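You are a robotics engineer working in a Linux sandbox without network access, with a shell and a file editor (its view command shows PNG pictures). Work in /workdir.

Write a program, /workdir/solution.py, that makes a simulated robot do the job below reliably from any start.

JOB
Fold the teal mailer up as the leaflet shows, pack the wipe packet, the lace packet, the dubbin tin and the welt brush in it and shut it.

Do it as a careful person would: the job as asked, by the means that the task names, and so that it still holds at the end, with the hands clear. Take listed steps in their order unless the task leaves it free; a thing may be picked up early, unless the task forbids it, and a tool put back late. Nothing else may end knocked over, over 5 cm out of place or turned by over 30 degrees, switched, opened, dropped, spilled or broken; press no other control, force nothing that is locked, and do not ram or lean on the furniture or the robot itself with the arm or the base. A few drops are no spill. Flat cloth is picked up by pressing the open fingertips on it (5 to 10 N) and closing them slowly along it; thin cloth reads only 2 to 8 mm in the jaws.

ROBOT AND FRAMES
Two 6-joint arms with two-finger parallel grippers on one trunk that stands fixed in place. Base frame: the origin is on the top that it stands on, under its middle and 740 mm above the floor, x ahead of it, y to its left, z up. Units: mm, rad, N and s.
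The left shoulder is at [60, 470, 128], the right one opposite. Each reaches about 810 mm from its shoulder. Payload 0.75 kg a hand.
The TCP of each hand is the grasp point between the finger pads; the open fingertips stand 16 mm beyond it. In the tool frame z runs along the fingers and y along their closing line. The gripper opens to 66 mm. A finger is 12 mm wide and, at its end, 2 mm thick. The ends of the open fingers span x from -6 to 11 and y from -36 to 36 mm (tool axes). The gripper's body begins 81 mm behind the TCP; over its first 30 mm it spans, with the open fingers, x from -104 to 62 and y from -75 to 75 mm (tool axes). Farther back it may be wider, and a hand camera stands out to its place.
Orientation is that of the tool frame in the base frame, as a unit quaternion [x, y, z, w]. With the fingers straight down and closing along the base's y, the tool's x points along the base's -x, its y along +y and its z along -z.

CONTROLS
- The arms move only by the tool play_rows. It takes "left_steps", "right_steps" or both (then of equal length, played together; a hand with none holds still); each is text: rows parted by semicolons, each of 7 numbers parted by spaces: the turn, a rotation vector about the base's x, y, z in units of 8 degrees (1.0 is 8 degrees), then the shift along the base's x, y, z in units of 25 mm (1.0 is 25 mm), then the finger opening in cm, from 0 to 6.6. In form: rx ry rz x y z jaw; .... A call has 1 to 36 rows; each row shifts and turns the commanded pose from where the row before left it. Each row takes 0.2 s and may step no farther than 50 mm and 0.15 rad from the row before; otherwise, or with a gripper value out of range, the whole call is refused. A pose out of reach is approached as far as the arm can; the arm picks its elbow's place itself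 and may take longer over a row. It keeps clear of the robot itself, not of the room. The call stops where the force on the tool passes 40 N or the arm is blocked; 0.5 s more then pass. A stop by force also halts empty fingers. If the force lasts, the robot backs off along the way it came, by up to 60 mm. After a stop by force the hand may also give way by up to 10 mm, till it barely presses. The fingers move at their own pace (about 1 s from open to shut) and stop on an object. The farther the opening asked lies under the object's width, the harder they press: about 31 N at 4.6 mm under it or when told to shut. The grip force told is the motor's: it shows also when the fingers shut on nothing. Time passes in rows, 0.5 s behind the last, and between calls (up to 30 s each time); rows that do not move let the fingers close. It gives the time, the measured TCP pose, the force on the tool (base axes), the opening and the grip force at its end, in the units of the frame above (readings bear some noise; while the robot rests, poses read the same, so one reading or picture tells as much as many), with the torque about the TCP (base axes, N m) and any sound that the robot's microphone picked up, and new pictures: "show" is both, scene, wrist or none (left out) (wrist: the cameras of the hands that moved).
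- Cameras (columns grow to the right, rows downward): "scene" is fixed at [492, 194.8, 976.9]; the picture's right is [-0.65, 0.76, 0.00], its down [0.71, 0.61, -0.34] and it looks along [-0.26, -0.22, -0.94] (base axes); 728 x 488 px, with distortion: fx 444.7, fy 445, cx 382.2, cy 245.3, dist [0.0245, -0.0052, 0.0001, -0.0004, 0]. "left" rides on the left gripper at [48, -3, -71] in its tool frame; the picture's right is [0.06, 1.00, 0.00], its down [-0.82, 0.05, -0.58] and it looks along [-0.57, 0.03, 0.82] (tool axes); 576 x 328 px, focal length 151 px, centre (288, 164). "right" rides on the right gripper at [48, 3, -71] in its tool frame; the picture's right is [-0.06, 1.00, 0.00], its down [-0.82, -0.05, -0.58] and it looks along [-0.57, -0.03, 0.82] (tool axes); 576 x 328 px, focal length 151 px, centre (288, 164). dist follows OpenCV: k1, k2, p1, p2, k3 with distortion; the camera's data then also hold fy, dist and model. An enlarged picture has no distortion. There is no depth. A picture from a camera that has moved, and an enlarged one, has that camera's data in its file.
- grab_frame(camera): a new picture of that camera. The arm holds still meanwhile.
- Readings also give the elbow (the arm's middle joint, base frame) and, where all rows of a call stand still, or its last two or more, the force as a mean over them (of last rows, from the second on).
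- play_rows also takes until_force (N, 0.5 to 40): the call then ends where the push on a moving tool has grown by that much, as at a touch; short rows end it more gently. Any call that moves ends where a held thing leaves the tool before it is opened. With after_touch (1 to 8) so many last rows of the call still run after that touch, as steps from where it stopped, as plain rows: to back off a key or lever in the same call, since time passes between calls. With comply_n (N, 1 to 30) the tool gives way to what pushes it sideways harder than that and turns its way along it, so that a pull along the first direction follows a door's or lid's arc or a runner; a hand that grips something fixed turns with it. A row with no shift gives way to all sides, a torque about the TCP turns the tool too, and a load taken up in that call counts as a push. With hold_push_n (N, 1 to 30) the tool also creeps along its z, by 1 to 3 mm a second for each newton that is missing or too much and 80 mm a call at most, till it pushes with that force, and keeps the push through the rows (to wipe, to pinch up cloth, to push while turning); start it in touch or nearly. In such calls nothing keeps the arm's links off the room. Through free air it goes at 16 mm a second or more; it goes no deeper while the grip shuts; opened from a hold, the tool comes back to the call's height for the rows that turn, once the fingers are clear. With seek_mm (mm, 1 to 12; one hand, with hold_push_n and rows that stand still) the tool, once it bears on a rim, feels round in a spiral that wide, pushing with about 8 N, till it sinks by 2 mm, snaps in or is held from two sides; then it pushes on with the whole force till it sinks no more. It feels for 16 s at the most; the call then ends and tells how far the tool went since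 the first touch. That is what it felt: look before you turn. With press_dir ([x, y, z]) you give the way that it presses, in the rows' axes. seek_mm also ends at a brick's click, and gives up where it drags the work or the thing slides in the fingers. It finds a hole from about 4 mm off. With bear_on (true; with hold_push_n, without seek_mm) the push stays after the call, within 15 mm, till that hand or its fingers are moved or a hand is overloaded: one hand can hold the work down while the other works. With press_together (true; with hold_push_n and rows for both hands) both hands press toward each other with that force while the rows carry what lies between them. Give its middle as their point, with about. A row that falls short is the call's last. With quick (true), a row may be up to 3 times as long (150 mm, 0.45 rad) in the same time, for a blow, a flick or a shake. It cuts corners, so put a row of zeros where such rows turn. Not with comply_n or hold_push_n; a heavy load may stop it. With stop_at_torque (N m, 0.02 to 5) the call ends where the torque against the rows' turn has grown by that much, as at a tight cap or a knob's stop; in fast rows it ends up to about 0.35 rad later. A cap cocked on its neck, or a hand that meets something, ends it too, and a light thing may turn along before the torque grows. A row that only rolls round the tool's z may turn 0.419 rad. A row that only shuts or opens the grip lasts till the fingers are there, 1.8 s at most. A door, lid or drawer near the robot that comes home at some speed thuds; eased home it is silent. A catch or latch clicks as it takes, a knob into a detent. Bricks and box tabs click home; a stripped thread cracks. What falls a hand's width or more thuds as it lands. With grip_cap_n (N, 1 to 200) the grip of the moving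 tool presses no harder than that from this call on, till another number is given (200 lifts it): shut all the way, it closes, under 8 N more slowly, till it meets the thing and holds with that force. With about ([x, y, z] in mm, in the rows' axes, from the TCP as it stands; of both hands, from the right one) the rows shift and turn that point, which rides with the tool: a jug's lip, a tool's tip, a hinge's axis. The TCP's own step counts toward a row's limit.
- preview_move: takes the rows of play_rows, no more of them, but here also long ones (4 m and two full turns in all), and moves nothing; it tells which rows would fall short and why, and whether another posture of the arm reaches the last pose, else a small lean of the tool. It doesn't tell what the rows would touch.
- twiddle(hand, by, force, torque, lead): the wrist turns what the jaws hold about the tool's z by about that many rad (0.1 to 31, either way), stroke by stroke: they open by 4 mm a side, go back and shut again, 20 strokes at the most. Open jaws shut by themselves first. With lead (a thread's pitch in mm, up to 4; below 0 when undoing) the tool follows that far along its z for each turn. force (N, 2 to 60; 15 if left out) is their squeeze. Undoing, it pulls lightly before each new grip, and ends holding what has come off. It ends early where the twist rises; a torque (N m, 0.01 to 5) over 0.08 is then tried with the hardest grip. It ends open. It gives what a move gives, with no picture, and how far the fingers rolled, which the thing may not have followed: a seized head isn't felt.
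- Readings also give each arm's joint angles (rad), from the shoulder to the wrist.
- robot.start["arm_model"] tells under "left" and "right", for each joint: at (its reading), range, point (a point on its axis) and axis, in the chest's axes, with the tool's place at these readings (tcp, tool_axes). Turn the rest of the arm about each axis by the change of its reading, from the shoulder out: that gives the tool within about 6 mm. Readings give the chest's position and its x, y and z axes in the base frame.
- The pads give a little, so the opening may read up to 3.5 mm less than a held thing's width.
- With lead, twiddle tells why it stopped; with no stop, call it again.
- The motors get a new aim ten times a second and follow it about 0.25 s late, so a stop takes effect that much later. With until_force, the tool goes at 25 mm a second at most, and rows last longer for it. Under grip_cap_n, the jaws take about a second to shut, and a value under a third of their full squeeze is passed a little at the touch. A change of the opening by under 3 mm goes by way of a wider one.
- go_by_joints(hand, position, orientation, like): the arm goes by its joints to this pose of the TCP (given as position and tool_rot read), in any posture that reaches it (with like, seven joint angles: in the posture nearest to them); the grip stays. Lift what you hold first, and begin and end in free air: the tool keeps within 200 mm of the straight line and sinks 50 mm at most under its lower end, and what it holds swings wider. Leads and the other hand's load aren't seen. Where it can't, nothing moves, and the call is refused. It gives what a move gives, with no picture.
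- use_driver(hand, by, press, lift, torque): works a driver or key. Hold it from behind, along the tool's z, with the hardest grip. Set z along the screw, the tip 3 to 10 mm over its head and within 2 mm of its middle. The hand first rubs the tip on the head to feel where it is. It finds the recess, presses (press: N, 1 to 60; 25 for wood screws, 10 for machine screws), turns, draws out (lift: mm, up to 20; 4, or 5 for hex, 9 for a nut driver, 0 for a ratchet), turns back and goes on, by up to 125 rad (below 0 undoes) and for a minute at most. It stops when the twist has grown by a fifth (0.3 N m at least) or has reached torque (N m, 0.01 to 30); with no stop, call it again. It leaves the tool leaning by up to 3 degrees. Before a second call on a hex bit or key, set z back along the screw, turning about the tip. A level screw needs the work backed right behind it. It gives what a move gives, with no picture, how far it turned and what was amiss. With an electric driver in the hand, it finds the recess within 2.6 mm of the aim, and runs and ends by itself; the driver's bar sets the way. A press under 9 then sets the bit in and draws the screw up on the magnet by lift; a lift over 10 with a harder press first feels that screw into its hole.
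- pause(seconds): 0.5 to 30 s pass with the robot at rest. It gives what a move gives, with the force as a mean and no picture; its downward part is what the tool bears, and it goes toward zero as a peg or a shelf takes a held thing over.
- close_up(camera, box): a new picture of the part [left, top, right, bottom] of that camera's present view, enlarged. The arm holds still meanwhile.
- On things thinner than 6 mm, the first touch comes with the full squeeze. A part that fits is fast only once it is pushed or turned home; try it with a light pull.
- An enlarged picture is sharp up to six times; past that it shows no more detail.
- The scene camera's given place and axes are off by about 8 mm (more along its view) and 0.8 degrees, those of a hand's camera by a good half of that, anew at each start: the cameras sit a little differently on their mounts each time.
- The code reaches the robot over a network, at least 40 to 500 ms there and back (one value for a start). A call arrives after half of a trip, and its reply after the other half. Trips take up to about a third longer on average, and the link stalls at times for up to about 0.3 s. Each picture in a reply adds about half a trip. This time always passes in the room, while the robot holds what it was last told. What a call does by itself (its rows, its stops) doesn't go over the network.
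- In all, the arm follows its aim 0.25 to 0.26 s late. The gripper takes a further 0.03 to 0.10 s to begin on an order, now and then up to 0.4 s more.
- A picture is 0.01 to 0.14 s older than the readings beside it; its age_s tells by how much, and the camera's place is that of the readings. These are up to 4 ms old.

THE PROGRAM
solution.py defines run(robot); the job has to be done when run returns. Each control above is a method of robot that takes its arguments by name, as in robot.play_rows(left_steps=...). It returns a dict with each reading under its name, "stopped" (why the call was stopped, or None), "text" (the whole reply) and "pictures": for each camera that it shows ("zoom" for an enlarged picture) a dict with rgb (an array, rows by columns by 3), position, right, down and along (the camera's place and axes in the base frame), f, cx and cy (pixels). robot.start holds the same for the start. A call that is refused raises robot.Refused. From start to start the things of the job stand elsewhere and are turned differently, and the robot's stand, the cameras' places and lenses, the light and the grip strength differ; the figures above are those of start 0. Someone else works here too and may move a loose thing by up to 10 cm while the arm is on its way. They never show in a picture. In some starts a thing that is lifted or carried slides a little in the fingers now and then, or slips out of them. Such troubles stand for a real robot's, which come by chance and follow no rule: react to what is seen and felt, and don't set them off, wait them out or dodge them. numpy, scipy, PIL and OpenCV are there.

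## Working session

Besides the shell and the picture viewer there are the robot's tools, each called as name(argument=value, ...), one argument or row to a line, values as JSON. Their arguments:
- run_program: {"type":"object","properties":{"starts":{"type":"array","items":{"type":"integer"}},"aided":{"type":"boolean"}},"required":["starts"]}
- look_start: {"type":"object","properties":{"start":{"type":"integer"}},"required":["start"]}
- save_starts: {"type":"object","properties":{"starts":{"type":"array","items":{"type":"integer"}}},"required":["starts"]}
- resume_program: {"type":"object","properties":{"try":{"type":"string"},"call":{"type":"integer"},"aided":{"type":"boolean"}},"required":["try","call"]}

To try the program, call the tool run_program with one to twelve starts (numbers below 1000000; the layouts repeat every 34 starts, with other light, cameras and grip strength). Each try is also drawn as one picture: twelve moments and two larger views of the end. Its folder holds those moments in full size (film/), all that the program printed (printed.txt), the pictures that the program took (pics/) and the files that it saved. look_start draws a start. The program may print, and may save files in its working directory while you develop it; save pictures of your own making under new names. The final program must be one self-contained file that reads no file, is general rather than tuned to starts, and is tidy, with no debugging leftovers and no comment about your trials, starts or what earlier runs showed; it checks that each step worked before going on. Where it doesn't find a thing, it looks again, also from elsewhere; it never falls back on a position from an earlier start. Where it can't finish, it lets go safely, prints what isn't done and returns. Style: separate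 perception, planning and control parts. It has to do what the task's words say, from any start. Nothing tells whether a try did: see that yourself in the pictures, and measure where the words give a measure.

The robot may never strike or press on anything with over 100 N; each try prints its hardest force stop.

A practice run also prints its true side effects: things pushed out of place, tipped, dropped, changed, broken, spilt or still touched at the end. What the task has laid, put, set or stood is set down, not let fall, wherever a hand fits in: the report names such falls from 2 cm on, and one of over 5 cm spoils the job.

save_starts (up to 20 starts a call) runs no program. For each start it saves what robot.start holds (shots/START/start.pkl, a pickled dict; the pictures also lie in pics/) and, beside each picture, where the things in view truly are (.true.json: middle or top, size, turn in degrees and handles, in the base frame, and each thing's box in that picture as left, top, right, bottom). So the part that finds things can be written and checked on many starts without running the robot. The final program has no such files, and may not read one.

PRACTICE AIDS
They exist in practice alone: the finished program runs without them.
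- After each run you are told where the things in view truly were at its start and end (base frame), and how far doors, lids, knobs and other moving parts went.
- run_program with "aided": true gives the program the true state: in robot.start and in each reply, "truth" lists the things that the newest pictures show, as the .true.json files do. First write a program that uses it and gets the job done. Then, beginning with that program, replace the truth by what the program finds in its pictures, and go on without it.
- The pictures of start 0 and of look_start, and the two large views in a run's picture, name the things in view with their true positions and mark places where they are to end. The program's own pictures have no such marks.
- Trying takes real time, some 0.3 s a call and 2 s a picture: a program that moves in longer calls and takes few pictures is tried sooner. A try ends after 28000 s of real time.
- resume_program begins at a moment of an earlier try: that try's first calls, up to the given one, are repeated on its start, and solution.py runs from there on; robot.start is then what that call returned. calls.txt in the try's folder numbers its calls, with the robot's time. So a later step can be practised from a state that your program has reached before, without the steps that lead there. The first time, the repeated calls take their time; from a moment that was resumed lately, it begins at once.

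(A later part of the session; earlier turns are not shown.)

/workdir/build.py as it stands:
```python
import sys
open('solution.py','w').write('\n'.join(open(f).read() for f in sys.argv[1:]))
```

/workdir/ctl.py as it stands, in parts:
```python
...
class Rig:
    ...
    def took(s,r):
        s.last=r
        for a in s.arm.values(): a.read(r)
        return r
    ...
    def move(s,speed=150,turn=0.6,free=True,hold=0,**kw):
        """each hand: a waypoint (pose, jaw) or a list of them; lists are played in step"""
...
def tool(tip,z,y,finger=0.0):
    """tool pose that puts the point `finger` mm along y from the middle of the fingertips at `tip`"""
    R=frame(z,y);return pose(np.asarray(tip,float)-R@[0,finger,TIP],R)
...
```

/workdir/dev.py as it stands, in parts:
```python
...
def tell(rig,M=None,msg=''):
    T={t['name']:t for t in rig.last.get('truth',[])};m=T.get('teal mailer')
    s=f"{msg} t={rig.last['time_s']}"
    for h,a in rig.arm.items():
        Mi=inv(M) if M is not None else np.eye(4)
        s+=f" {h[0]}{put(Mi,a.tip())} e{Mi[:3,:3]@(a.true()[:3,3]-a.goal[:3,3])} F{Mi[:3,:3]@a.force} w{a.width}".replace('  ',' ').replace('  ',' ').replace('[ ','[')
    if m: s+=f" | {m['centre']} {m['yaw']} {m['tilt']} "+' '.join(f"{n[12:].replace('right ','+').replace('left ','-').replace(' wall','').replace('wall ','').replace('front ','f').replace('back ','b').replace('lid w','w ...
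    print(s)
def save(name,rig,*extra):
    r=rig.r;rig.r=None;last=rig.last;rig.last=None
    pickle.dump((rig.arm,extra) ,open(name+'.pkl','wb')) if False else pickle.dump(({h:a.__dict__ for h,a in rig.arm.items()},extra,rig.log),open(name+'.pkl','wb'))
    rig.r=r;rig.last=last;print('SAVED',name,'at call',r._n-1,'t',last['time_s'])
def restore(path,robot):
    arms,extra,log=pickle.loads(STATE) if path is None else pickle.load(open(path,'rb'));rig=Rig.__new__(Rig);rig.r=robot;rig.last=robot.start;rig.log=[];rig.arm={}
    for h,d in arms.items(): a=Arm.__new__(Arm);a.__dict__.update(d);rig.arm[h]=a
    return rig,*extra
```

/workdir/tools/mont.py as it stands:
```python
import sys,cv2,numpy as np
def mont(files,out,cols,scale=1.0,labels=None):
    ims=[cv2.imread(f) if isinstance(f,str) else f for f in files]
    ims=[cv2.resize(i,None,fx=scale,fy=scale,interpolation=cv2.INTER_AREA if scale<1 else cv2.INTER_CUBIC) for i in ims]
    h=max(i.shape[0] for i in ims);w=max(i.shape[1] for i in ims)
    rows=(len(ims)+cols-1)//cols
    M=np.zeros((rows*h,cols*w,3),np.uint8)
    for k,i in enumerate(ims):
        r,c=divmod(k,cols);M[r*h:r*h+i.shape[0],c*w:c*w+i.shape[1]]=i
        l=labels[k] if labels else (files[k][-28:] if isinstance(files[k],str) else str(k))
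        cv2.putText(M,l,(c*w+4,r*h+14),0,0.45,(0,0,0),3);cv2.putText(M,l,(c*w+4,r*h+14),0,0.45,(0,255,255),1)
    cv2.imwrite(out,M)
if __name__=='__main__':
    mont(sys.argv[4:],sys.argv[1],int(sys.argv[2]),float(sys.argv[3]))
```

```bash
cd /workdir && cat model.py && cat ctl.py && cat dev.py && cat e.py
```

```text
import numpy as np, cv2
from scipy.spatial.transform import Rotation as Rot
CARD=3.0
def _panels():
    P={}
    def add(name,parent,pivot,axis,outline): P[name]=dict(parent=parent,pivot=np.array([*pivot,CARD/2]),axis=np.array([*axis,0.]),outline=np.array(outline,float))
    notch=[(119.7-11*np.sin(a),11*np.cos(a)) for a in np.linspace(0,np.pi,7)]
    add('floor',None,(0,0),(1,0),[(59,-98.2),(59,98.2),(-59,98.2),(-59,-98.2)])
    add('front','floor',(59,0),(0,-1),[(59,-95),(59,95),(119.7,95)]+notch+[(119.7,-95)])
    add('back','floor',(-59,0),(0,1),[(-59,-95),(-59,95),(-120.4,95),(-120.4,-95)])
    add('lid','back',(-120.4,0),(0,1),[(-120.4,-87.6),(-120.4,87.6),(-235,87.6),(-235,-87.6)])
    add('tuck','lid',(-235,0),(0,1),[(-235,-82.3),(-235,82.3),(-268,82.3),(-279,79.4),(-287,71.3),(-290,60.3),(-290,-60.3),(-287,-71.3),(-279,-79.4),(-268,-82.3)])
    for s,t in ((1,'+'),(-1,'-')):
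        def side(name,parent,y,outline): add(name+t,parent,(0,s*y),(s,0),[(a,s*b) for a,b in outline])
        ear=[(62.5,95),(118.2,95),(116,124.8),(101.9,149.4),(66.5,149.4),(62.5,145.4)]
        side('front ear','front',95,ear)
        side('back ear','back',95,[(-a,b) for a,b in ear])
        side('outer','floor',98.2,[(-59,98.2),(59,98.2),(60.4,104),(60.4,159.4),(-60.4,159.4),(-60.4,104)])
        side('top','outer'+t,159.4,[(-56.4,159.4),(56.4,159.4),(56.4,166.1),(-56.4,166.1)])
        side('inner','top'+t,166.1,[(-56.4,166.1),(56.4,166.1),(53.3,224.4),(42,224.4),(40,226),(22,226),(20,224.4),(-20,224.4),(-22,226),(-40,226),(-42,224.4),(-53.3,224.4)])
        side('wing','lid',87.6,[(-123.3,87.6),(-228,87.6),(-210,138.6),(-171.3,138.6),(-149,125.5),(-135,113),(-126,100)])
    return P
PANELS=_panels()
SLOTS=[np.array([(a*18.7,b*89.2),(a*43.4,b*89.2),(a*43.4,b*93.9),(a*18.7,b*93.9)]) for a in (1,-1) for b in (1,-1)]
def fold(angles):
    """4x4 placement of each panel in the mailer's frame, for crease angles in degrees"""
    F={}
    for n,p in PANELS.items():
        T=np.eye(4)
        if p['parent']:
            a=np.radians(angles.get(n,0.));k=p['axis'];K=np.array([[0,0,k[1]],[0,0,-k[0]],[-k[1],k[0],0]])
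            T[:3,:3]+=np.sin(a)*K+(1-np.cos(a))*K@K;T[:3,3]=p['pivot']-T[:3,:3]@p['pivot'];T=F[p['parent']]@T
        F[n]=T
    return F
def inside(poly,xy):
    a,b=poly[:,None],np.roll(poly,-1,0)[:,None];x,y=xy[:,0],xy[:,1]
    dy=b[...,1]-a[...,1]
    cross=((a[...,1]>y)!=(b[...,1]>y))&(x<a[...,0]+(y-a[...,1])*(b[...,0]-a[...,0])/np.where(dy==0,1,dy))
    return cross.sum(0)%2==1
NAMES=list(PANELS)
def _samples(step=4.0):
    S=[]
    for k,(n,p) in enumerate(PANELS.items()):
        for poly,hole in [(p['outline'],False)]+[(s,True) for s in SLOTS if n=='floor']:
            for a,b in zip(poly,np.roll(poly,-1,0)):
                L=np.linalg.norm(b-a);t=(b-a)/L;m=max(1,int(L/step))
                if L<3: continue
                nrm=np.array([-t[1],t[0]])
                if inside(poly,((a+b)/2+0.2*nrm)[None])[0]!=hole: nrm=-nrm
                for f in (np.arange(m)+.5)/m:
                    x=a+(b-a)*f
                    gap=[d for d in (0.3,5) if any(inside(o['outline'],(x+d*nrm)[None])[0] for o in PANELS.values())] if not hole else [5]
                    S.append([k,*x,*t,*nrm,0.3 in gap,len(gap)>0])
    return np.array(S,float)
SAMPLES=_samples()
class View:
    def __init__(s,pic):
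        s.rgb=pic['rgb'];s.f=pic['f'];s.fy=pic.get('fy',pic['f']);s.c=np.array([pic['cx'],pic['cy']]);s.dist=pic.get('dist')
        s.T=np.eye(4);s.T[:3,:3]=Rot.from_matrix(np.c_[pic['right'],pic['down'],pic['along']]).as_matrix();s.T[:3,3]=pic['position']
        im=cv2.GaussianBlur(s.rgb.astype(np.float32),(0,0),0.8)
        s.im=im; s.teal=(im[...,1]-im[...,0])/(im[...,1]+im[...,0]+20)
    def project(s,P,T):
        d=(P-T[:3,3])@T[:3,:3];xy=d[...,:2]/np.maximum(d[...,2:],1e-3)
        if s.dist is not None:
            r2=np.minimum((xy**2).sum(-1,keepdims=True),3);xy=xy*(1+s.dist[0]*r2+s.dist[1]*r2*r2)
        return xy*[s.f,s.fy]+s.c-0.5,d[...,2]
def pose(p,R):
    T=np.eye(4);T[:3,:3]=R;T[:3,3]=p;return T
def twist(x): return pose(x[:3],Rot.from_rotvec(x[3:6]).as_matrix())
def put(T,P): return P@T[:3,:3].T+T[:3,3]
def edge_points(F,eye,angles):
    """visible outline samples (indices), and the side of the card that faces the eye"""
    k=SAMPLES[:,0].astype(int);FF=np.array([F[n] for n in NAMES])
    loc=np.einsum('kji,kj->ki',FF[:,:3,:3],eye-FF[:,:3,3])
    z=np.where(loc[:,2]>CARD/2,CARD,0.)[k]
    P=place(FF,np.arange(len(k)),z)
    ray=P-eye;ray/=np.linalg.norm(ray,axis=1)[:,None]
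    ok=(np.abs((FF[k,:3,2]*ray).sum(1))>0.15)&(SAMPLES[:,7]==0)
    for j,n in enumerate(NAMES):
        L=(P-FF[j,:3,3])@FF[j,:3,:3];a,b=L[:,2]-CARD/2,loc[j,2]-CARD/2
        m=ok&(k!=j)&(a*b<0)&(np.abs(a)>1)
        if m.any():
            t=(a[m]/(a[m]-b))[:,None];ok[np.flatnonzero(m)[inside(PANELS[n]['outline'],(L[m]*(1-t)+loc[j]*t)[:,:2])]]=False
    return np.flatnonzero(ok),z[ok]
def place(FF,idx,z,off=0):
    S=SAMPLES[idx];k=S[:,0].astype(int)
    return np.einsum('nij,nj->ni',FF[k,:3],np.c_[S[:,1:3]+off,z,np.ones(len(k))])
def find_edges(v,C,F,angles,reach):
    """C: camera in the mailer's frame; reach in mm"""
    idx,z=edge_points(F,C[:3,3],angles);FF=np.array([F[n] for n in NAMES]);S=SAMPLES[idx]
    u,d=v.project(place(FF,idx,z),C);t=v.project(place(FF,idx,z,S[:,3:5]),C)[0]-u;o=v.project(place(FF,idx,z,S[:,5:7]),C)[0]-u
    n=np.c_[-t[:,1],t[:,0]];n/=np.linalg.norm(n,axis=1)[:,None]+1e-9;n*=np.sign((n*o).sum(1))[:,None]
    H,W=v.teal.shape
    ok=(d>20)&(u[:,0]>3)&(u[:,0]<W-4)&(u[:,1]>3)&(u[:,1]<H-4)
    if reach>2.6: ok&=S[:,8]==0
    idx,z,u,n,d=idx[ok],z[ok],u[ok],n[ok],d[ok]
    if not len(idx): return idx,z,u,n,d
    r=np.clip(reach*v.f/d,2.5,70);m=int(r.max())+3;ss=np.arange(-m,m+1)
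    X=(u[:,None]+n[:,None]*ss[None,:,None]).astype(np.float32)
    pr=cv2.remap(v.im,X[...,0],X[...,1],cv2.INTER_LINEAR,borderMode=cv2.BORDER_REPLICATE)
    te=(pr[...,1]-pr[...,0])/(pr[...,1]+pr[...,0]+20);lin=pr[...,1]-pr[...,0]
    g=np.zeros_like(te);g[:,1:-1]=lin[:,:-2]-lin[:,2:]
    good=np.zeros(te.shape,bool);good[:,2:-2]=(te[:,:-4]>0.13)&(te[:,4:]<te[:,:-4]-0.12)&(g[:,2:-2]>=g[:,1:-3])&(g[:,2:-2]>=g[:,3:-1])&(g[:,2:-2]>4)
    # the table, or the card's brown cut, must lie beyond the edge
    beyond=np.minimum.reduce([np.roll(te,-j,1) for j in (2,3,4)]) if m>6 else np.roll(te,-2,1)
    good&=(beyond<(-0.035 if reach>2.6 else 0.1))&(np.abs(ss)<=r[:,None])
    sc=np.where(good,np.sqrt(np.abs(g))*(1.5-np.abs(ss)/r[:,None]),0);j=sc.argmax(1);i=np.arange(len(j));ok=sc[i,j]>0
    j=np.clip(j,1,2*m-1);a,b,c=g[i,j-1],g[i,j],g[i,j+1];sub=np.clip((a-c)/np.minimum(2*(a-2*b+c),-1e-6),-.5,.5)
    hit=u+n*(ss[j]+sub)[:,None]
    return idx[ok],z[ok],hit[ok],n[ok],d[ok]
def fit(views,state,sigma,reaches=(25,18,12,8,5,3,2,1.5),x0=None):
    """state(x) -> (camera poses in the mailer's frame, crease angles); x has a zero-mean prior of width sigma"""
    sigma=np.asarray(sigma,float);x=np.zeros(len(sigma)) if x0 is None else x0.copy()
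    for reach in reaches:
        Cs,ang=state(x);F=fold(ang);M=[find_edges(v,C,F,ang,reach) for v,C in zip(views,Cs)]
        def res(x):
            Cs,ang=state(x);F=fold(ang);FF=np.array([F[n] for n in NAMES])
            return np.concatenate([((v.project(place(FF,idx,z),C)[0]-hit)*n).sum(1)*d/v.f for v,C,(idx,z,hit,n,d) in zip(views,Cs,M)])
        r=res(x);J=np.array([(res(x+e*1e-2)-r)/1e-2 for e in np.diag(sigma)]).T.reshape(len(r),len(x))
        sc=reach/5;dx=np.zeros(len(x))
        for it in range(6):
            e=r+J@dx;w=1/(1+(e/(sc*(3 if it<2 else 1)))**2)/max(sc,0.5)**2/4
            A=J.T@(J*w[:,None])+np.eye(len(x));dx=-np.linalg.solve(A,J.T@(w*r)+x/sigma)
        x=x+dx*sigma
    e=r+J@dx
    return x,dict(n=int((np.abs(e)<0.7).sum()),rms=float(np.median(np.abs(e))) if len(e) else 9,cov=np.linalg.inv(A)*np.outer(sigma,sigma),M=M)
def draw(v,C,ang,M=None,k=1):
    im=cv2.resize(np.ascontiguousarray(v.rgb[:,:,::-1]),None,fx=k,fy=k,interpolation=cv2.INTER_CUBIC);F=fold(ang);idx,z=edge_points(F,C[:3,3],ang)
    u,d=v.project(place(np.array([F[n] for n in NAMES]),idx,z),C)
    for p in u[(d>10)&(np.abs(u).max(1)<5000)]: cv2.circle(im,tuple(np.int32((p+.5)*k)),1,(0,255,255),-1)
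    if M is not None:
        for p in M[2]: cv2.circle(im,tuple(np.int32((p+.5)*k)),1,(255,0,255),-1)
    return im
HANDS=('left','right')
TIP=16.0
PLAY=np.array([4,9,8,5,4,4])/1000
class Stuck(Exception): pass
def unit(v):
    v=np.asarray(v,float); return v/np.linalg.norm(v)
def frame(z,y):
    z=unit(z); y=np.asarray(y,float); y=unit(y-z*(y@z)); return np.c_[np.cross(y,z),y,z]
def inv(T): return pose(-T[:3,:3].T@T[:3,3],T[:3,:3].T)
def rotvec(R): return Rot.from_matrix(R).as_rotvec()
def blend(A,B,t): return pose(A[:3,3]+(B[:3,3]-A[:3,3])*t,Rot.from_rotvec(rotvec(B[:3,:3]@A[:3,:3].T)*t).as_matrix()@A[:3,:3])
CAL_SIGMA=np.array([.008,.01,.01,.03,.03,.03, 2,2,2,.01,.01,.01, 4,4,5,.008,.008,.008])
class Arm:
    def __init__(s,name,reply):
        s.name=name;s.cal=np.zeros(18);s.bias=np.array([0,10,7,0,0,0])/1000;s.lead=np.zeros(6)
        s.read(reply);s.cmd=s.reading.copy();s.aim=s.q.copy();s.jaw=min(s.width,66);s.goal=s.true()
        s.mount=inv(s.reading)@View(reply['pictures'][name]).T
    def read(s,r):
        h=s.name;s.reading=pose(r[h+'_position'],Rot.from_quat(r[h+'_tool_rot']).as_matrix())
        q=qof(r,h);fine=ik(h,s.reading[:3,3],s.reading[:3,:3],q)
        s.q=fine if fine is not None and np.abs(fine-q).max()<0.02 else q
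        s.force=np.array(r[h+'_ft_force']);s.width=r[h+'_gripper_width'];s.grip=r[h+'_grasp_force']
    def base(s,cal):
        sh=pose([60,470*SIDE[s.name],0],np.eye(3));return sh@twist(cal[6:12])@inv(sh)
    def true(s,q=None,cal=None):
        cal=s.cal if cal is None else cal
        return s.base(cal)@pose(*fk(s.name,(s.q if q is None else q)+cal[:6]))
    def camera(s,q=None,cal=None):
        cal=s.cal if cal is None else cal
        return s.true(q,cal)@s.mount@twist(cal[12:])
    def joints(s,T,near):
        T=inv(s.base(s.cal))@T;q=ik(s.name,T[:3,3],T[:3,:3],near)
        return None if q is None else q-s.cal[:6]
    def tip(s): return put(s.true(),np.array([0,0,TIP]))
class Rig:
    def __init__(s,robot):
        s.r=robot;s.last=robot.start;s.arm={h:Arm(h,s.last) for h in HANDS};s.log=[]
    def took(s,r):
        s.last=r
        for a in s.arm.values(): a.read(r)
        return r
    def anchor(s,h,T,like=None):
        a=s.arm[h];q=a.joints(T,a.q if like is None else like);a.cmd=pose(*fk(h,q));q0=a.q
        s.took(s.r.go_by_joints(hand=h,position=[float(v) for v in a.cmd[:3,3]],orientation=[float(v) for v in Rot.from_matrix(a.cmd[:3,:3]).as_quat()],like=[float(v) for v in np.insert(q,2,0)]))
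        a.lead=np.sign(q-q0);a.aim=a.q.copy();a.goal=T
    def move(s,speed=150,turn=0.6,free=True,hold=0,**kw):
        """each hand: a waypoint (pose, jaw) or a list of them; lists are played in step"""
        way={h:kw.pop(h) for h in HANDS if h in kw}
        way={h:w if isinstance(w,list) else [w] for h,w in way.items()};m=max(map(len,way.values()))
        at={h:s.arm[h].goal for h in way};rows={h:[] for h in way};jaw={h:s.arm[h].jaw for h in way}
        for i in range(m):
            to={};n=1
            for h,w in way.items():
                T,j=w[min(i,len(w)-1)][:2];to[h]=at[h] if T is None else T;jaw[h]=jaw[h] if j is None else j
                v=w[i][2] if i<len(w) and len(w[i])>2 else speed
                n=max(n,int(np.ceil(max(np.linalg.norm(to[h][:3,3]-at[h][:3,3])/v,np.linalg.norm(rotvec(to[h][:3,:3]@at[h][:3,:3].T))/turn)/0.2-1e-6)))
            for h in way: rows[h]+=[(blend(at[h],to[h],(k+1)/n),jaw[h]) for k in range(n)]
            at=to
        for h in way: rows[h]+=[rows[h][-1]]*hold
        return s.play(rows,free,**kw)
    def play(s,rows,free,**kw):
        plan={}
        for h,rs in rows.items():
            a=s.arm[h];aim=a.q.copy() if free else a.aim;lead=a.lead;plan[h]=[]
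            for T,j in rs:
                q=a.joints(T,aim)
                if q is None or (q<QLO+0.02).any() or (q>QHI-0.02).any(): raise Stuck(f'the {h} hand cannot reach {np.round(T[:3,3])} {q}')
                lead=np.clip(lead+(q-aim)/0.0015,-1,1);aim=q;qc=q-a.bias+lead*PLAY
                plan[h].append((pose(*fk(h,qc)),j,T,q,lead,qc))
        n=len(plan[h]);show=kw.pop('show','none')
        for i in range(0,n,36):
            args={}
            for h,pl in plan.items():
                a=s.arm[h];txt=[]
                for C,j,T,q,lead,qc in pl[i:i+36]:
                    txt.append(' '.join('%.4f'%v for v in np.r_[np.degrees(rotvec(C[:3,:3]@a.cmd[:3,:3].T))/8,(C[:3,3]-a.cmd[:3,3])/25,j/10]))
                    a.cmd,a.jaw,a.goal,a.aim,a.lead=C,j,T,q,lead
                args[h+'_steps']=';'.join(txt)
            r=s.took(s.r.play_rows(**args,**kw,show=show if i+36>=n else 'none'))
            short=[k+': '+str(r[k]) for k in r if 'out of reach' in k]
            if r['stopped'] or short:
                print('  !!',r['stopped'],short)
                for h in plan:
                    a=s.arm[h];a.cmd=a.reading.copy();a.aim=a.q.copy();a.goal=a.true();a.lead=np.zeros(6)
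                return False
        for h,pl in plan.items():
            a=s.arm[h];e=a.q-a.aim;s.log.append((h,free,a.q,pl[-1][5],a.lead,a.bias,a.force,r[h+'_torque']))
            if free: a.bias=a.bias+0.3*np.clip(e,-0.012,0.012)*(np.abs(a.lead)>0.9)
        return True
def tool(tip,z,y,finger=0.0):
    """tool pose that puts the point `finger` mm along y from the middle of the fingertips at `tip`"""
    R=frame(z,y);return pose(np.asarray(tip,float)-R@[0,finger,TIP],R)
def solve(res,sigma,x=None,rounds=3):
    x=np.zeros(len(sigma)) if x is None else x
    for it in range(rounds):
        r=res(x);J=np.array([(res(x+e*1e-2)-r)/1e-2 for e in np.diag(sigma)]).T;dx=np.zeros(len(x))
        for k in range(6):
            w=1/(1+((r+J@dx)/2.5)**2) if k else np.ones(len(r))
            dx=-np.linalg.solve(J.T@(J*w[:,None])+np.eye(len(x)),J.T@(w*r)+x/sigma)
        x=x+dx*sigma
    return x
def planar(x): return pose([x[0],x[1],0],rz(x[2]))
LOOKS=[((0,150),(0,-.3),0),((60,170),(.3,-.9),60),((-60,130),(-.2,-.7),-70),((-40,170),(0,-1.2),-120),((40,130),(.1,-.2),100),((0,170),(0,-1.1),170),((-90,140),(0,-.4),30),((70,140),(.5,-.4),-40)]
def calibrate(rig,M):
    obs=[]
    for (x,y),(dx,dy),roll in LOOKS:
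        way={}
        for h,a in rig.arm.items():
            sd=SIDE[h];p=np.array([np.clip(M[0,3],200,300)+x,sd*y+0.5*M[1,3],110])
            way[h]=(tool(p,[dx,sd*dy,-1],[0,1,0])@pose([0,0,0],rz(sd*np.radians(roll-40))),66)
        try: rig.move(**way,speed=200,turn=0.68,show='wrist')
        except Stuck as e: print(e);continue
        for h,pic in rig.last['pictures'].items():
            a=rig.arm[h];v=View(pic);T=inv(M)@a.true();K=a.mount@twist(a.cal[12:])
            x,i=fit([v],lambda x:([T@twist(x)@K],{}),[12,12,12,.08,.08,.08],reaches=(30,30,25,18,12,8,5,3,2,1.5))
            print(h,i['n'],round(i['rms'],2),x[:3],np.degrees(x[3:]))
            if i['n']>60: obs.append((h,a.q,T@twist(x)@K,K,np.linalg.inv(np.linalg.cholesky(i['cov']+np.diag([.3,.3,.3,.002,.002,.002])**2))))
    def res(x):
        Mi=inv(M@planar(x[36:]));out=[]
        for h,q,C,K,W in obs:
            D=K@inv(C)@Mi@rig.arm[h].camera(q,x[:18] if h=='left' else x[18:36])@inv(K);out.append(W@np.r_[D[:3,3],rotvec(D[:3,:3])])
        return np.concatenate(out)
    x=solve(res,np.r_[CAL_SIGMA,CAL_SIGMA,10,10,.02])
    print('cal rms',res(x).std(),x[36:]*[1,1,57])
    for h,c in zip(HANDS,(x[:18],x[18:36])):
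        a=rig.arm[h];a.cal=c;a.goal=a.true(a.aim);print(h,c/CAL_SIGMA)
    return M@planar(x[36:])
import pickle,os,time
np.set_printoptions(precision=1,suppress=True,linewidth=200)
def true_M(r):
    m=[t for t in r['truth'] if t['name']=='teal mailer'][0];return planar([*m['centre'][:2],np.radians(m['yaw']-90)])
def tell(rig,M=None,msg=''):
    T={t['name']:t for t in rig.last.get('truth',[])};m=T.get('teal mailer')
    s=f"{msg} t={rig.last['time_s']}"
    for h,a in rig.arm.items():
        Mi=inv(M) if M is not None else np.eye(4)
        s+=f" {h[0]}{put(Mi,a.tip())} e{Mi[:3,:3]@(a.true()[:3,3]-a.goal[:3,3])} F{Mi[:3,:3]@a.force} w{a.width}".replace('  ',' ').replace('  ',' ').replace('[ ','[')
    if m: s+=f" | {m['centre']} {m['yaw']} {m['tilt']} "+' '.join(f"{n[12:].replace('right ','+').replace('left ','-').replace(' wall','').replace('wall ','').replace('front ','f').replace('back ','b').replace('lid w','w').replace(' flap','')}={t['now']:.0f}" for n,t in sorted(T.items()) if 'now' in t and abs(t['now'])>0.5)
    print(s)
def save(name,rig,*extra):
    r=rig.r;rig.r=None;last=rig.last;rig.last=None
    pickle.dump((rig.arm,extra) ,open(name+'.pkl','wb')) if False else pickle.dump(({h:a.__dict__ for h,a in rig.arm.items()},extra,rig.log),open(name+'.pkl','wb'))
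    rig.r=r;rig.last=last;print('SAVED',name,'at call',r._n-1,'t',last['time_s'])
def restore(path,robot):
    arms,extra,log=pickle.loads(STATE) if path is None else pickle.load(open(path,'rb'));rig=Rig.__new__(Rig);rig.r=robot;rig.last=robot.start;rig.log=[];rig.arm={}
    for h,d in arms.items(): a=Arm.__new__(Arm);a.__dict__.update(d);rig.arm[h]=a
    return rig,*extra
def run(robot):
    rig,M,SC=restore('/workdir/runs/008_start23/cal.pkl',robot)
    def H(z,j=0): return (M@tool([0,-50,z],[0,.5,-1],[0,1,0]),j)
    def S(y,z,t=45,j=30): return (M@tool([0,y,z],[0,-np.sin(np.radians(t)),-np.cos(np.radians(t))],[0,1,0],j/2+1),j)
    rig.move(left=S(240,60),right=H(60),show='scene');tell(rig,M)
    for z in (15,8,5,3,1,-1): rig.move(left=S(235,z),right=H(z+2),speed=30,free=z>4);tell(rig,M)
    for z in (-3,-6): rig.move(right=H(z),speed=30,free=False);tell(rig,M)
    rig.move(left=S(235,0.5),free=False);tell(rig,M)
    for y,z in [(228,.5),(223,.5),(222,5),(220,12),(210,25),(190,40),(160,50),(130,55),(110,55)]:
        rig.move(left=S(y,z),speed=20,free=False);tell(rig,M)
    rig.move(left=S(230,50),speed=60,show='scene');tell(rig,M)
    for i in range(2): rig.took(robot.pause(seconds=10));tell(rig,M)
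    save('x',rig)
```

```bash
cd /workdir && ls runs runs/* | head -120 && ls view tools && cat runs/009*/printed.txt | tail -30
```

```text
runs:
003_start1
004_start30
005_start23
006_start4
007_start4
008_start23
009_start23
010_start23
011_start23

runs/003_start1:
calls.txt
film
film.png
pics
printed.txt
solution.py

runs/004_start30:
calls.txt
film
film.png
pics
printed.txt
solution.py

runs/005_start23:
calls.txt
film
film.png
pics
printed.txt
solution.py

runs/006_start4:
calls.txt
film
film.png
pics
printed.txt
solution.py

runs/007_start4:
calls.txt
film
film.png
log.pkl
pics
printed.txt
solution.py

runs/008_start23:
T12.pkl
T14.pkl
cal.pkl
calls.txt
film
film.png
pics
printed.txt
solution.py

runs/009_start23:
calls.txt
film
film.png
printed.txt
solution.py

runs/010_start23:
T3.pkl
T5.pkl
T7.pkl
T9.pkl
calls.txt
film
film.png
pics
printed.txt
solution.py

runs/011_start23:
calls.txt
film
film.png
pics
printed.txt
solution.py
x.pkl
tools:
fric.py
mont.py
rect.py
stiff.py
stiff2.py
t1.py
t2.py
t3.py
t4.py

view:
m.png
m2.png
obs.pkl
rect.png
Traceback (most recent call last):
  File "solution.py", line 323, in run
    rig,M,SC=restore('/workdir/runs/008_start23/cal.pkl',robot);v=View(robot.start['pictures']['scene'])
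                                                                       ~~~~~~~~~~~~~~~~~~~~~~~^^^^^^^^^
KeyError: 'scene'
```

View /workdir/start0/pics/000_scene.png

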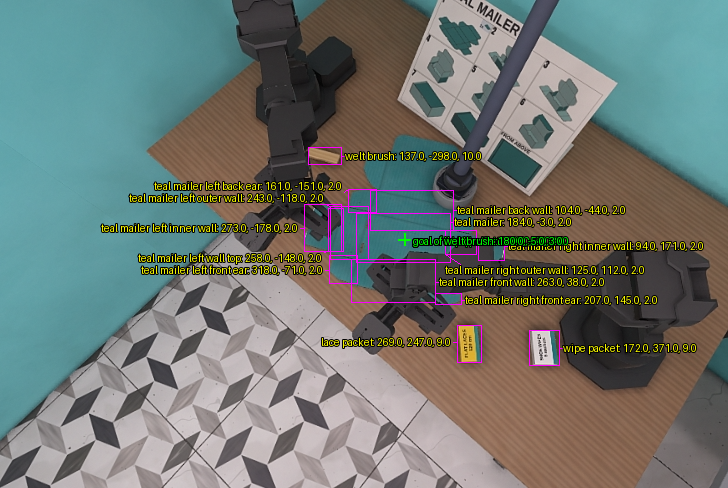

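```bash
cd /workdir && ls runs/003_start1/pics runs/004_start30/pics runs/005_start23/pics pics; cat runs/011_start23/printed.txt | cut -c1-260; cat runs/011_start23/calls.txt | cut -c1-200 | head -20
```

```text
pics:

runs/003_start1/pics:
000_left.json
000_left.png
000_right.json
000_right.png
000_scene.json
000_scene.png
001_zoom.json
001_zoom.png
002_zoom.json
002_zoom.png
003_zoom.json
003_zoom.png
004_zoom.json
004_zoom.png
005_zoom.json
005_zoom.png
006_zoom.json
006_zoom.png
007_left.json
007_left.png
007_right.json
007_right.png
007_scene.json
007_scene.png
008_zoom.json
008_zoom.png

runs/004_start30/pics:
000_left.json
000_left.png
000_right.json
000_right.png
000_scene.json
000_scene.png
015_left.json
015_left.png
015_scene.json
015_scene.png
016_zoom.json
016_zoom.png
017_right.json
017_right.png
018_zoom.json
018_zoom.png

runs/005_start23/pics:
000_left.json
000_left.png
000_right.json
000_right.png
000_scene.json
000_scene.png
001_scene.json
001_scene.png
012_zoom.json
012_zoom.png
018_zoom.json
018_zoom.png
021_left.json
021_left.png
021_scene.json
021_scene.png
023_left.json
023_left.png
023_scene.json
023_scene.png
025_left.json
025_left.png
025_scene.json
025_scene.png
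026_left.json
026_left.png
026_scene.json
026_scene.png
027_left.json
027_left.png
027_scene.json
027_scene.png
 t=34.7 l[1.9 229.8 71.3] e[1.9 1. 0.1] F[0.8 0. 2.8] w29.9 r[-2. -49.2 58.4] e[-2. 0.9 -1.6] F[-1. -2.2 0.3] w0.0 | [228.0, 7.0, 2.0] 88.0 0 
 t=37.6 l[0.7 223.2 27. ] e[0.7 -0.5 0.7] F[0.9 -0.3 1.7] w29.9 r[0.7 -51.5 15.7] e[0.8 -1.4 -1.3] F[0.6 -0.3 1.8] w0.0 | [228.0, 7.0, 2.0] 88.0 0 
 t=39.0 l[0.9 223.9 19.4] e[0.9 0.2 0.2] F[1.2 -0.7 1.4] w29.9 r[-1.1 -49.9 8.5] e[-1.1 0.2 -1.5] F[0.7 0.2 2.3] w0.0 | [228.0, 7.0, 2.0] 88.0 0 
 t=40.3 l[0.7 223.7 15.6] e[0.6 -0.1 -0.7] F[1.1 -0.5 1.8] w29.9 r[0. -50.6 6.3] e[0.1 -0.5 -0.7] F[-0.1 0.5 2. ] w0.0 | [228.0, 7.0, 2.0] 88.0 0 
 t=41.7 l[-0.5 223.9 13.8] e[-0.6 0.2 -0.5] F[0.9 0.7 2.3] w29.9 r[1. -50.5 4.1] e[1. -0.4 -0.9] F[0.6 0.4 1. ] w0.0 | [228.0, 7.0, 2.0] 88.0 0 
 t=43.0 l[-0.5 224.2 12.5] e[-0.6 0.5 0.2] F[-2. 2.8 7.7] w29.7 r[1.3 -50.4 3. ] e[1.2 -0.4 -0. ] F[-0. 0.6 3. ] w0.0 | [228.0, 7.0, 2.0] 88.0 0 
 t=44.3 l[-0.4 224.4 12.2] e[-0.5 0.7 1.8] F[-6.1 9.3 17.3] w29.2 r[1.7 -49.7 2.9] e[1.6 0.2 1.9] F[-1.3 -1.1 4.2] w0.0 | [228.0, 7.0, 2.0] 88.0 0 
 t=45.5 l[-0.4 224.5 12.2] e[-0.4 0.8 1.8] F[-5.4 8.2 16. ] w29.2 r[2.6 -47.7 2.9] e[2.5 2.1 5.8] F[-1.6 -3.8 12.2] w0.0 | [229.0, 9.0, 2.0] 88.0 0 
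 t=46.7 l[-0.4 224.5 12.2] e[-0.4 0.8 1.8] F[-4.9 8.8 16.5] w29.1 r[2.9 -46.6 2.8] e[2.7 3.1 8.7] F[-1.7 -5.3 15.3] w0.0 | [229.0, 10.0, 2.0] 88.0 0 
 t=47.9 l[-0.4 224.4 12.4] e[-0.5 0.7 0.5] F[1.4 -0.6 0.4] w29.3 r[2.9 -46.6 2.7] e[2.7 3.1 8.6] F[-2.4 -5.6 17.7] w0.0 | [229.0, 10.0, 2.0] 88.0 0 
 t=49.5 l[2.6 220.5 12.4] e[2.4 3.8 0.5] F[-7.1 14.6 16.7] w29.6 r[2.9 -46.5 2.8] e[2.7 3.1 8.7] F[-1.2 -3.5 15.2] w0.0 | [229.0, 10.0, 2.0] 88.0 0 
 t=51.0 l[3.4 217.8 12.2] e[3.2 6.1 0.3] F[-10.9 21.1 20.1] w29.9 r[2.9 -46.5 2.7] e[2.7 3.1 8.6] F[-0.9 -4.7 16.1] w0.0 | [230.0, 10.0, 2.0] 88.0 0 
 t=52.5 l[3.4 216.9 12.8] e[3.3 6.1 -3.4] F[-0.3 10.8 -3.4] w31.2 r[3. -46.5 2.7] e[2.9 3.1 8.5] F[-1.3 -5.3 16.9] w0.0 | [230.0, 10.0, 2.0] 88.0 0 
 t=53.9 l[3.8 216.6 18.4] e[3.6 7.8 -4.7] F[-1.2 10.2 -1.3] w31.3 r[3. -46.5 2.7] e[2.9 3.1 8.5] F[-1.6 -6. 16.2] w0.0 | [230.0, 10.0, 2.0] 88.0 0 +inner=2 +outer=1 +top=2
 t=56.0 l[7. 212.5 30.2] e[6.7 13.6 -5.9] F[-2.2 19.6 1.9] w32.0 r[3.7 -47.5 2.7] e[3.5 2.2 8.5] F[-2.5 -9.1 19. ] w0.0 | [231.0, 9.0, 2.0] 88.0 0 +inner=9 +top=7
  !! stopped in row 4 (right hand): the force on the tool passed its limit at 40 N (the readings are from after the stop); the commanded pose is now the measured one []
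 t=57.7 l[11.6 208.7 36.5] e[0. 0. 0.] F[-1.1 -0.2 1.1] w29.8 r[5.3 -47.6 4.4] e[5.1 2.1 10.2] F[-0.1 0.6 -0.4] w0.0 | [232.0, 3.0, 2.0] 87.0 0 
 t=62.1 l[1. 150.1 59.8] e[1. 1.4 -1.4] F[-1.5 2.8 1.1] w29.8 r[5.2 -47.6 4.2] e[5. 2. 10.1] F[0.2 -0.7 0.2] w0.0 | [232.0, 3.0, 2.0] 87.0 0 
 t=64.7 l[-0.6 119.4 65.9] e[-0.5 0.7 -0.4] F[-2.4 1.6 0.2] w29.8 r[5.2 -47.7 4.1] e[5. 1.9 10. ] F[-0.4 -0.3 -0.2] w0.0 | [232.0, 3.0, 2.0] 87.0 0 
 t=66.9 l[-0.6 99.6 65.8] e[-0.5 0.8 -0.4] F[-1.9 1.6 0.8] w29.8 r[5.1 -47.7 4. ] e[4.9 1.9 9.9] F[-0.6 0.3 0.6] w0.0 | [232.0, 3.0, 2.0] 87.0 0 
 t=70.2 l[-0.9 217.1 63.7] e[-0.9 -1.5 2.3] F[2.7 -1.1 -2.1] w29.8 r[5.1 -47.9 3.9] e[4.9 1.8 9.7] F[-0.7 0.3 0. ] w0.0 | [232.0, 3.0, 2.0] 87.0 0 
 t=81.4 l[-2. 218.7 63.6] e[-2. 0. 2.2] F[1.9 -0.1 -1.1] w29.8 r[5.3 -48. 3.7] e[5.1 1.7 9.6] F[0.3 -1.1 0.4] w0.0 | [232.0, 3.0, 2.0] 87.0 0 
 t=92.4 l[-2.4 218.8 63.6] e[-2.3 0.2 2.2] F[1.3 0.2 -0.4] w29.8 r[5.3 -48. 3.7] e[5.1 1.7 9.6] F[-0.5 -0.2 0.9] w0.0 | [232.0, 3.0, 2.0] 87.0 0 
SAVED x at call 22 t 92.4
1 2.0 s go_by_joints
2 3.6 s go_by_joints
3 5.8 s play_rows
4 9.9 s play_rows
5 15.7 s play_rows
6 18.7 s play_rows
7 24.6 s play_rows
8 28.2 s play_rows
9 31.4 s play_rows
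10 34.7 s play_rows
11 37.6 s play_rows
12 39.0 s play_rows
13 40.3 s play_rows
14 41.7 s play_rows
15 43.0 s play_rows
16 44.3 s play_rows
17 45.5 s play_rows
18 46.7 s play_rows
19 47.9 s play_rows
20 49.5 s play_rows
```

```bash
cd /workdir && python3 tools/mont.py view/m.png 3 0.7 runs/003_start1/pics/00[1-6]_zoom.png && python3 -c "
from PIL import Image;print(Image.open('view/m.png').size)"
```

```text
(1530, 680)
```

View /workdir/view/m.png

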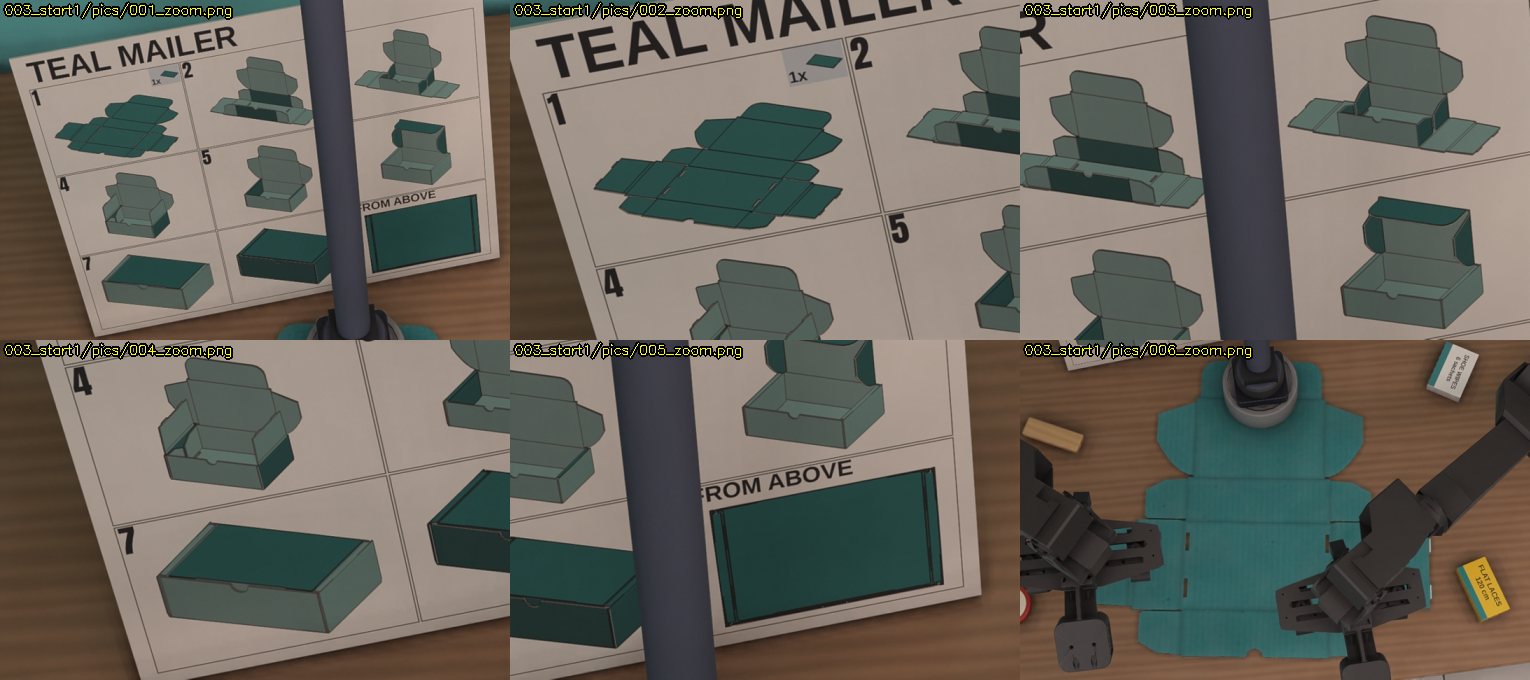

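```bash
cd /workdir && cat > e.py <<'EOF'
def run(robot):
    rig,M,SC=restore('/workdir/runs/008_start23/cal.pkl',robot)
    for a in rig.arm.values(): a.bias=np.array([0,10,7,0,0,0])/1000
    def H(z,j=0): return (M@tool([30,-50,z],[0,.4,-1],[0,1,0]),j)
    def S(X,y,z,t=20,j=0): return (M@tool([X,y,z],[0,-np.sin(np.radians(t)),-np.cos(np.radians(t))],[0,1,0]),j)
    X=88
    rig.move(left=S(X,165,40),right=H(40));tell(rig,M)
    for z in (10,4,2,1): rig.move(left=S(X,158,z),right=H(z+2),speed=30,free=z>3);tell(rig,M)
    rig.move(right=H(-3),speed=30,free=False);tell(rig,M)
    for y in (153,150,147): rig.move(left=S(X,y,1),speed=20,free=False);tell(rig,M)
    for th in (5,10,20,30,45,60,75,90):
        a=np.radians(th);R=52
        rig.move(left=S(X,95+R*np.cos(a),1.5+R*np.sin(a)),speed=20,free=False);tell(rig,M,th)
    rig.move(left=S(X,100,75),speed=60,show='both');tell(rig,M)
    for i in range(2): rig.took(robot.pause(seconds=10));tell(rig,M)
    save('x',rig)
EOF
python3 build.py kin.py model.py ctl.py dev.py e.py
```

```text
(no output)
```

resume_program(
  try="008_start23",
  call=9,
  aided=true,
)

```text
start 23: the program ran to its end; ended at 85 s after 20 calls; force stops 0; side effects: kit mailer is still touched; picture: runs/012_start23/film.png
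truly, at the start (base frame, mm): teal mailer middle [228.0, 7.0, 2.0], turned 88.0 degrees; wipe packet middle [173.0, 325.0, 9.0], turned 32.0 degrees; teal mailer inside top [224.0, 7.0, 3.0], turned 88.0 degrees; lace packet middle [69.0, 249.0, 9.0], turned -11.0 degrees; dubbin tin middle [171.0, -372.0, 9.0], turned -29.0 degrees; welt brush middle [247.0, -301.0, 10.0], turned 85.0 degrees; teal mailer left front ear middle [313.0, -117.0, 2.0], turned to -0.0 degrees (shut 90.0, open 0.0); teal mailer right front ear middle [320.0, 125.0, 2.0], turned to -0.0 degrees (shut 90.0, open 0.0); teal mailer left inner wall middle [222.0, -190.0, 2.0], turned to 0.0 degrees (shut 90.0, open 0.0); teal mailer front wall middle [317.0, 4.0, 2.0], turned to 0.0 degrees (shut 90.0, open 0.0); teal mailer left wall top middle [223.0, -156.0, 2.0], turned to 0.0 degrees (shut 90.0, open 0.0); teal mailer left outer wall middle [224.0, -122.0, 2.0], turned to -0.0 degrees (shut 90.0, open 0.0); teal mailer right outer wall middle [232.0, 135.0, 2.0], turned to -0.0 degrees (shut 90.0, open 0.0); teal mailer right wall top middle [233.0, 169.0, 2.0], turned to 0.0 degrees (shut 90.0, open 0.0); teal mailer right inner wall middle [234.0, 203.0, 2.0], turned to 0.0 degrees (shut 90.0, open 0.0); teal mailer right back ear middle [143.0, 130.0, 2.0], turned to 0.0 degrees (shut 90.0, open 0.0)
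truly, at the end (base frame, mm): teal mailer middle [230.0, 10.0, 2.0], turned 88.0 degrees; wipe packet middle [173.0, 325.0, 9.0], turned 32.0 degrees; teal mailer inside top [226.0, 10.0, 3.0], turned 88.0 degrees; lace packet middle [69.0, 249.0, 9.0], turned -11.0 degrees; dubbin tin middle [171.0, -372.0, 9.0], turned -29.0 degrees; welt brush middle [247.0, -301.0, 10.0], turned 85.0 degrees; teal mailer left outer wall middle [226.0, -119.0, 2.0], turned to 0.0 degrees (shut 90.0, open 0.0); teal mailer front wall middle [319.0, 7.0, 2.0], turned to 0.1 degrees (shut 90.0, open 0.0); teal mailer left front ear middle [314.0, -114.0, 2.0], turned to 0.0 degrees (shut 90.0, open 0.0); teal mailer right front ear middle [322.0, 128.0, 2.0], turned to 1.1 degrees (shut 90.0, open 0.0); teal mailer left wall top middle [225.0, -153.0, 2.0], turned to -0.0 degrees (shut 90.0, open 0.0); teal mailer right outer wall middle [234.0, 139.0, 2.0], turned to 0.0 degrees (shut 90.0, open 0.0); teal mailer back wall middle [140.0, 13.0, 2.0], turned to 0.0 degrees (shut 90.0, open 0.0); teal mailer left back ear middle [138.0, -108.0, 2.0], turned to 0.0 degrees (shut 90.0, open 0.0); teal mailer right wall top middle [235.0, 173.0, 2.0], turned to -0.0 degrees (shut 90.0, open 0.0); teal mailer left inner wall middle [224.0, -186.0, 2.0], turned to -0.0 degrees (shut 90.0, open 0.0)
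truly, parts that move: teal mailer left front ear turns from 90 (shut) to 0 (open) degrees: -0 at the start, -0 to -0 on the way, 0 at the end; teal mailer right front ear turns from 90 (shut) to 0 (open) degrees: -0 at the start, -0 to 1.2 on the way, 1.1 at the end; teal mailer left inner wall turns from 90 (shut) to 0 (open) degrees: 0 at the start, 0 to 0 on the way, -0 at the end; teal mailer front wall turns from 90 (shut) to 0 (open) degrees: 0 at the start, 0 to 0.1 on the way, 0.1 at the end; teal mailer left wall top turns from 90 (shut) to 0 (open) degrees: 0 at the start, 0 to 0 on the way, -0 at the end; teal mailer left outer wall turns from 90 (shut) to 0 (open) degrees: -0 at the start, -0 to -0 on the way, 0 at the end; teal mailer right outer wall turns from 90 (shut) to 0 (open) degrees: -0 at the start, -0 to -0 on the way, 0 at the end; teal mailer right wall top turns from 90 (shut) to 0 (open) degrees: 0 at the start, 0 to 0 on the way, -0 at the end
0 
 t=40.8 l[86.7 157.4 0.8] e[-1.2 -0.6 -0.2] F[1.1 -0.7 2.1] w0.0 r[29.2 -49.9 2.9] e[-0.9 0.2 -0.1] F[-1.1 -2.2 6.6] w0.0 | [228.0, 7.0, 2.0] 88.0 0 
 t=42.1 l[86.7 157.4 0.6] e[-1.2 -0.6 -0.4] F[0.1 -0.8 2.1] w0.0 r[30.1 -47.4 3.2] e[-0. 2.4 6.1] F[-0.2 -2.7 11.2] w0.0 | [229.0, 10.0, 2.0] 88.0 0 
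 t=43.5 l[88.6 153.7 0.4] e[0.7 0.7 -0.5] F[-4.8 4.6 2.1] w0.0 r[30.2 -47.3 3. ] e[0.1 2.5 5.9] F[-1.2 -3.6 12.9] w0.0 | [229.0, 10.0, 2.0] 88.0 0 
 t=44.9 l[88.8 153.6 0.4] e[0.8 3.6 -0.6] F[-6.4 7.5 5.8] w0.0 r[30.2 -47.3 3. ] e[0.1 2.5 5.9] F[-2. -3.8 12.4] w0.0 | [229.0, 10.0, 2.0] 88.0 0 
 t=46.2 l[90.4 153.4 0.1] e[2.4 6.2 -0.9] F[-3.2 8.6 5.1] w0.0 r[30.4 -47.4 3. ] e[0.3 2.4 5.9] F[-1.2 -4.1 13.4] w0.0 | [230.0, 10.0, 2.0] 88.0 0 
5 t=47.9 l[89.9 153.2 1.2] e[2.1 6.2 -4.7] F[-0.3 4.3 -2.6] w0.0 r[30.4 -47.4 3. ] e[0.3 2.4 5.9] F[-1.6 -3.8 14.1] w0.0 | [230.0, 10.0, 2.0] 88.0 0 
10 t=49.4 l[87.4 147.3 7.4] e[-0.5 0.9 -3.1] F[0.1 0.4 -3.5] w0.0 r[30.4 -47.4 3. ] e[0.3 2.4 5.9] F[-1.3 -3.6 14.7] w0.0 | [230.0, 10.0, 2.0] 88.0 0 +fear=1
20 t=51.1 l[87.7 144.6 15.7] e[-0.1 0.7 -3.5] F[0.7 -0.4 -1.9] w0.0 r[30.5 -47.4 3. ] e[0.4 2.4 5.9] F[-1.2 -3.2 13.4] w0.0 | [230.0, 10.0, 2.0] 88.0 0 +fear=1
30 t=52.8 l[87.1 140.1 24.5] e[-0.7 -0. -3. ] F[0.6 -0.2 -2.7] w0.0 r[30.5 -47.3 3. ] e[0.4 2.5 5.9] F[-0.6 -3.2 12.7] w0.0 | [230.0, 10.0, 2.0] 88.0 0 +fear=1
45 t=54.6 l[88. 133.4 34.4] e[0.1 1.5 -3.9] F[0.4 0.8 -3.2] w0.0 r[30.5 -47.3 3. ] e[0.4 2.5 5.9] F[-1.4 -2.4 12.9] w0.0 | [230.0, 10.0, 2.0] 88.0 0 +fear=1
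60 t=56.4 l[87.5 122.2 44.9] e[-0.4 1.1 -1.6] F[-2. 2.4 -0.4] w0.0 r[30.5 -47.3 3. ] e[0.4 2.5 5.9] F[-1.1 -3.4 12.9] w0.0 | [230.0, 10.0, 2.0] 88.0 0 +fear=1
75 t=58.3 l[86.4 110.2 49.5] e[-1.5 1.6 -2.2] F[-2.8 3. -0.2] w0.0 r[30.5 -47.3 3. ] e[0.4 2.5 5.9] F[-2.1 -2.9 12.8] w0.0 | [230.0, 10.0, 2.0] 88.0 0 +fear=1
90 t=60.2 l[87.6 96.3 51.5] e[-0.4 1.2 -1.9] F[-2.3 2.9 0.7] w0.0 r[30.5 -47.2 3. ] e[0.4 2.6 5.9] F[-0.3 -3. 11.8] w0.0 | [230.0, 10.0, 2.0] 88.0 0 +fear=1
 t=61.6 l[88. 102.6 69.8] e[0.1 2.4 -5.2] F[-0.3 0.6 -2.4] w0.0 r[30.5 -47.2 3. ] e[0.4 2.6 5.9] F[-0.5 -3.9 13. ] w0.0 | [230.0, 10.0, 2.0] 88.0 0 +fear=1
 t=73.2 l[89.6 101.6 74. ] e[1.6 1.6 -1. ] F[0.5 -0.3 -1.1] w0.0 r[30.6 -47.1 3. ] e[0.5 2.7 5.9] F[-1.7 -2.9 11.9] w0.0 | [230.0, 10.0, 2.0] 88.0 0 +fear=1
 t=84.2 l[90.3 101.2 75.9] e[2.2 1.3 0.9] F[1. -1.8 -1.2] w0.0 r[30.6 -46.9 3. ] e[0.5 2.9 5.9] F[-1.7 -2.5 12.8] w0.0 | [230.0, 10.0, 2.0] 88.0 0 +fear=1
SAVED x at call 20 t 84.2
```

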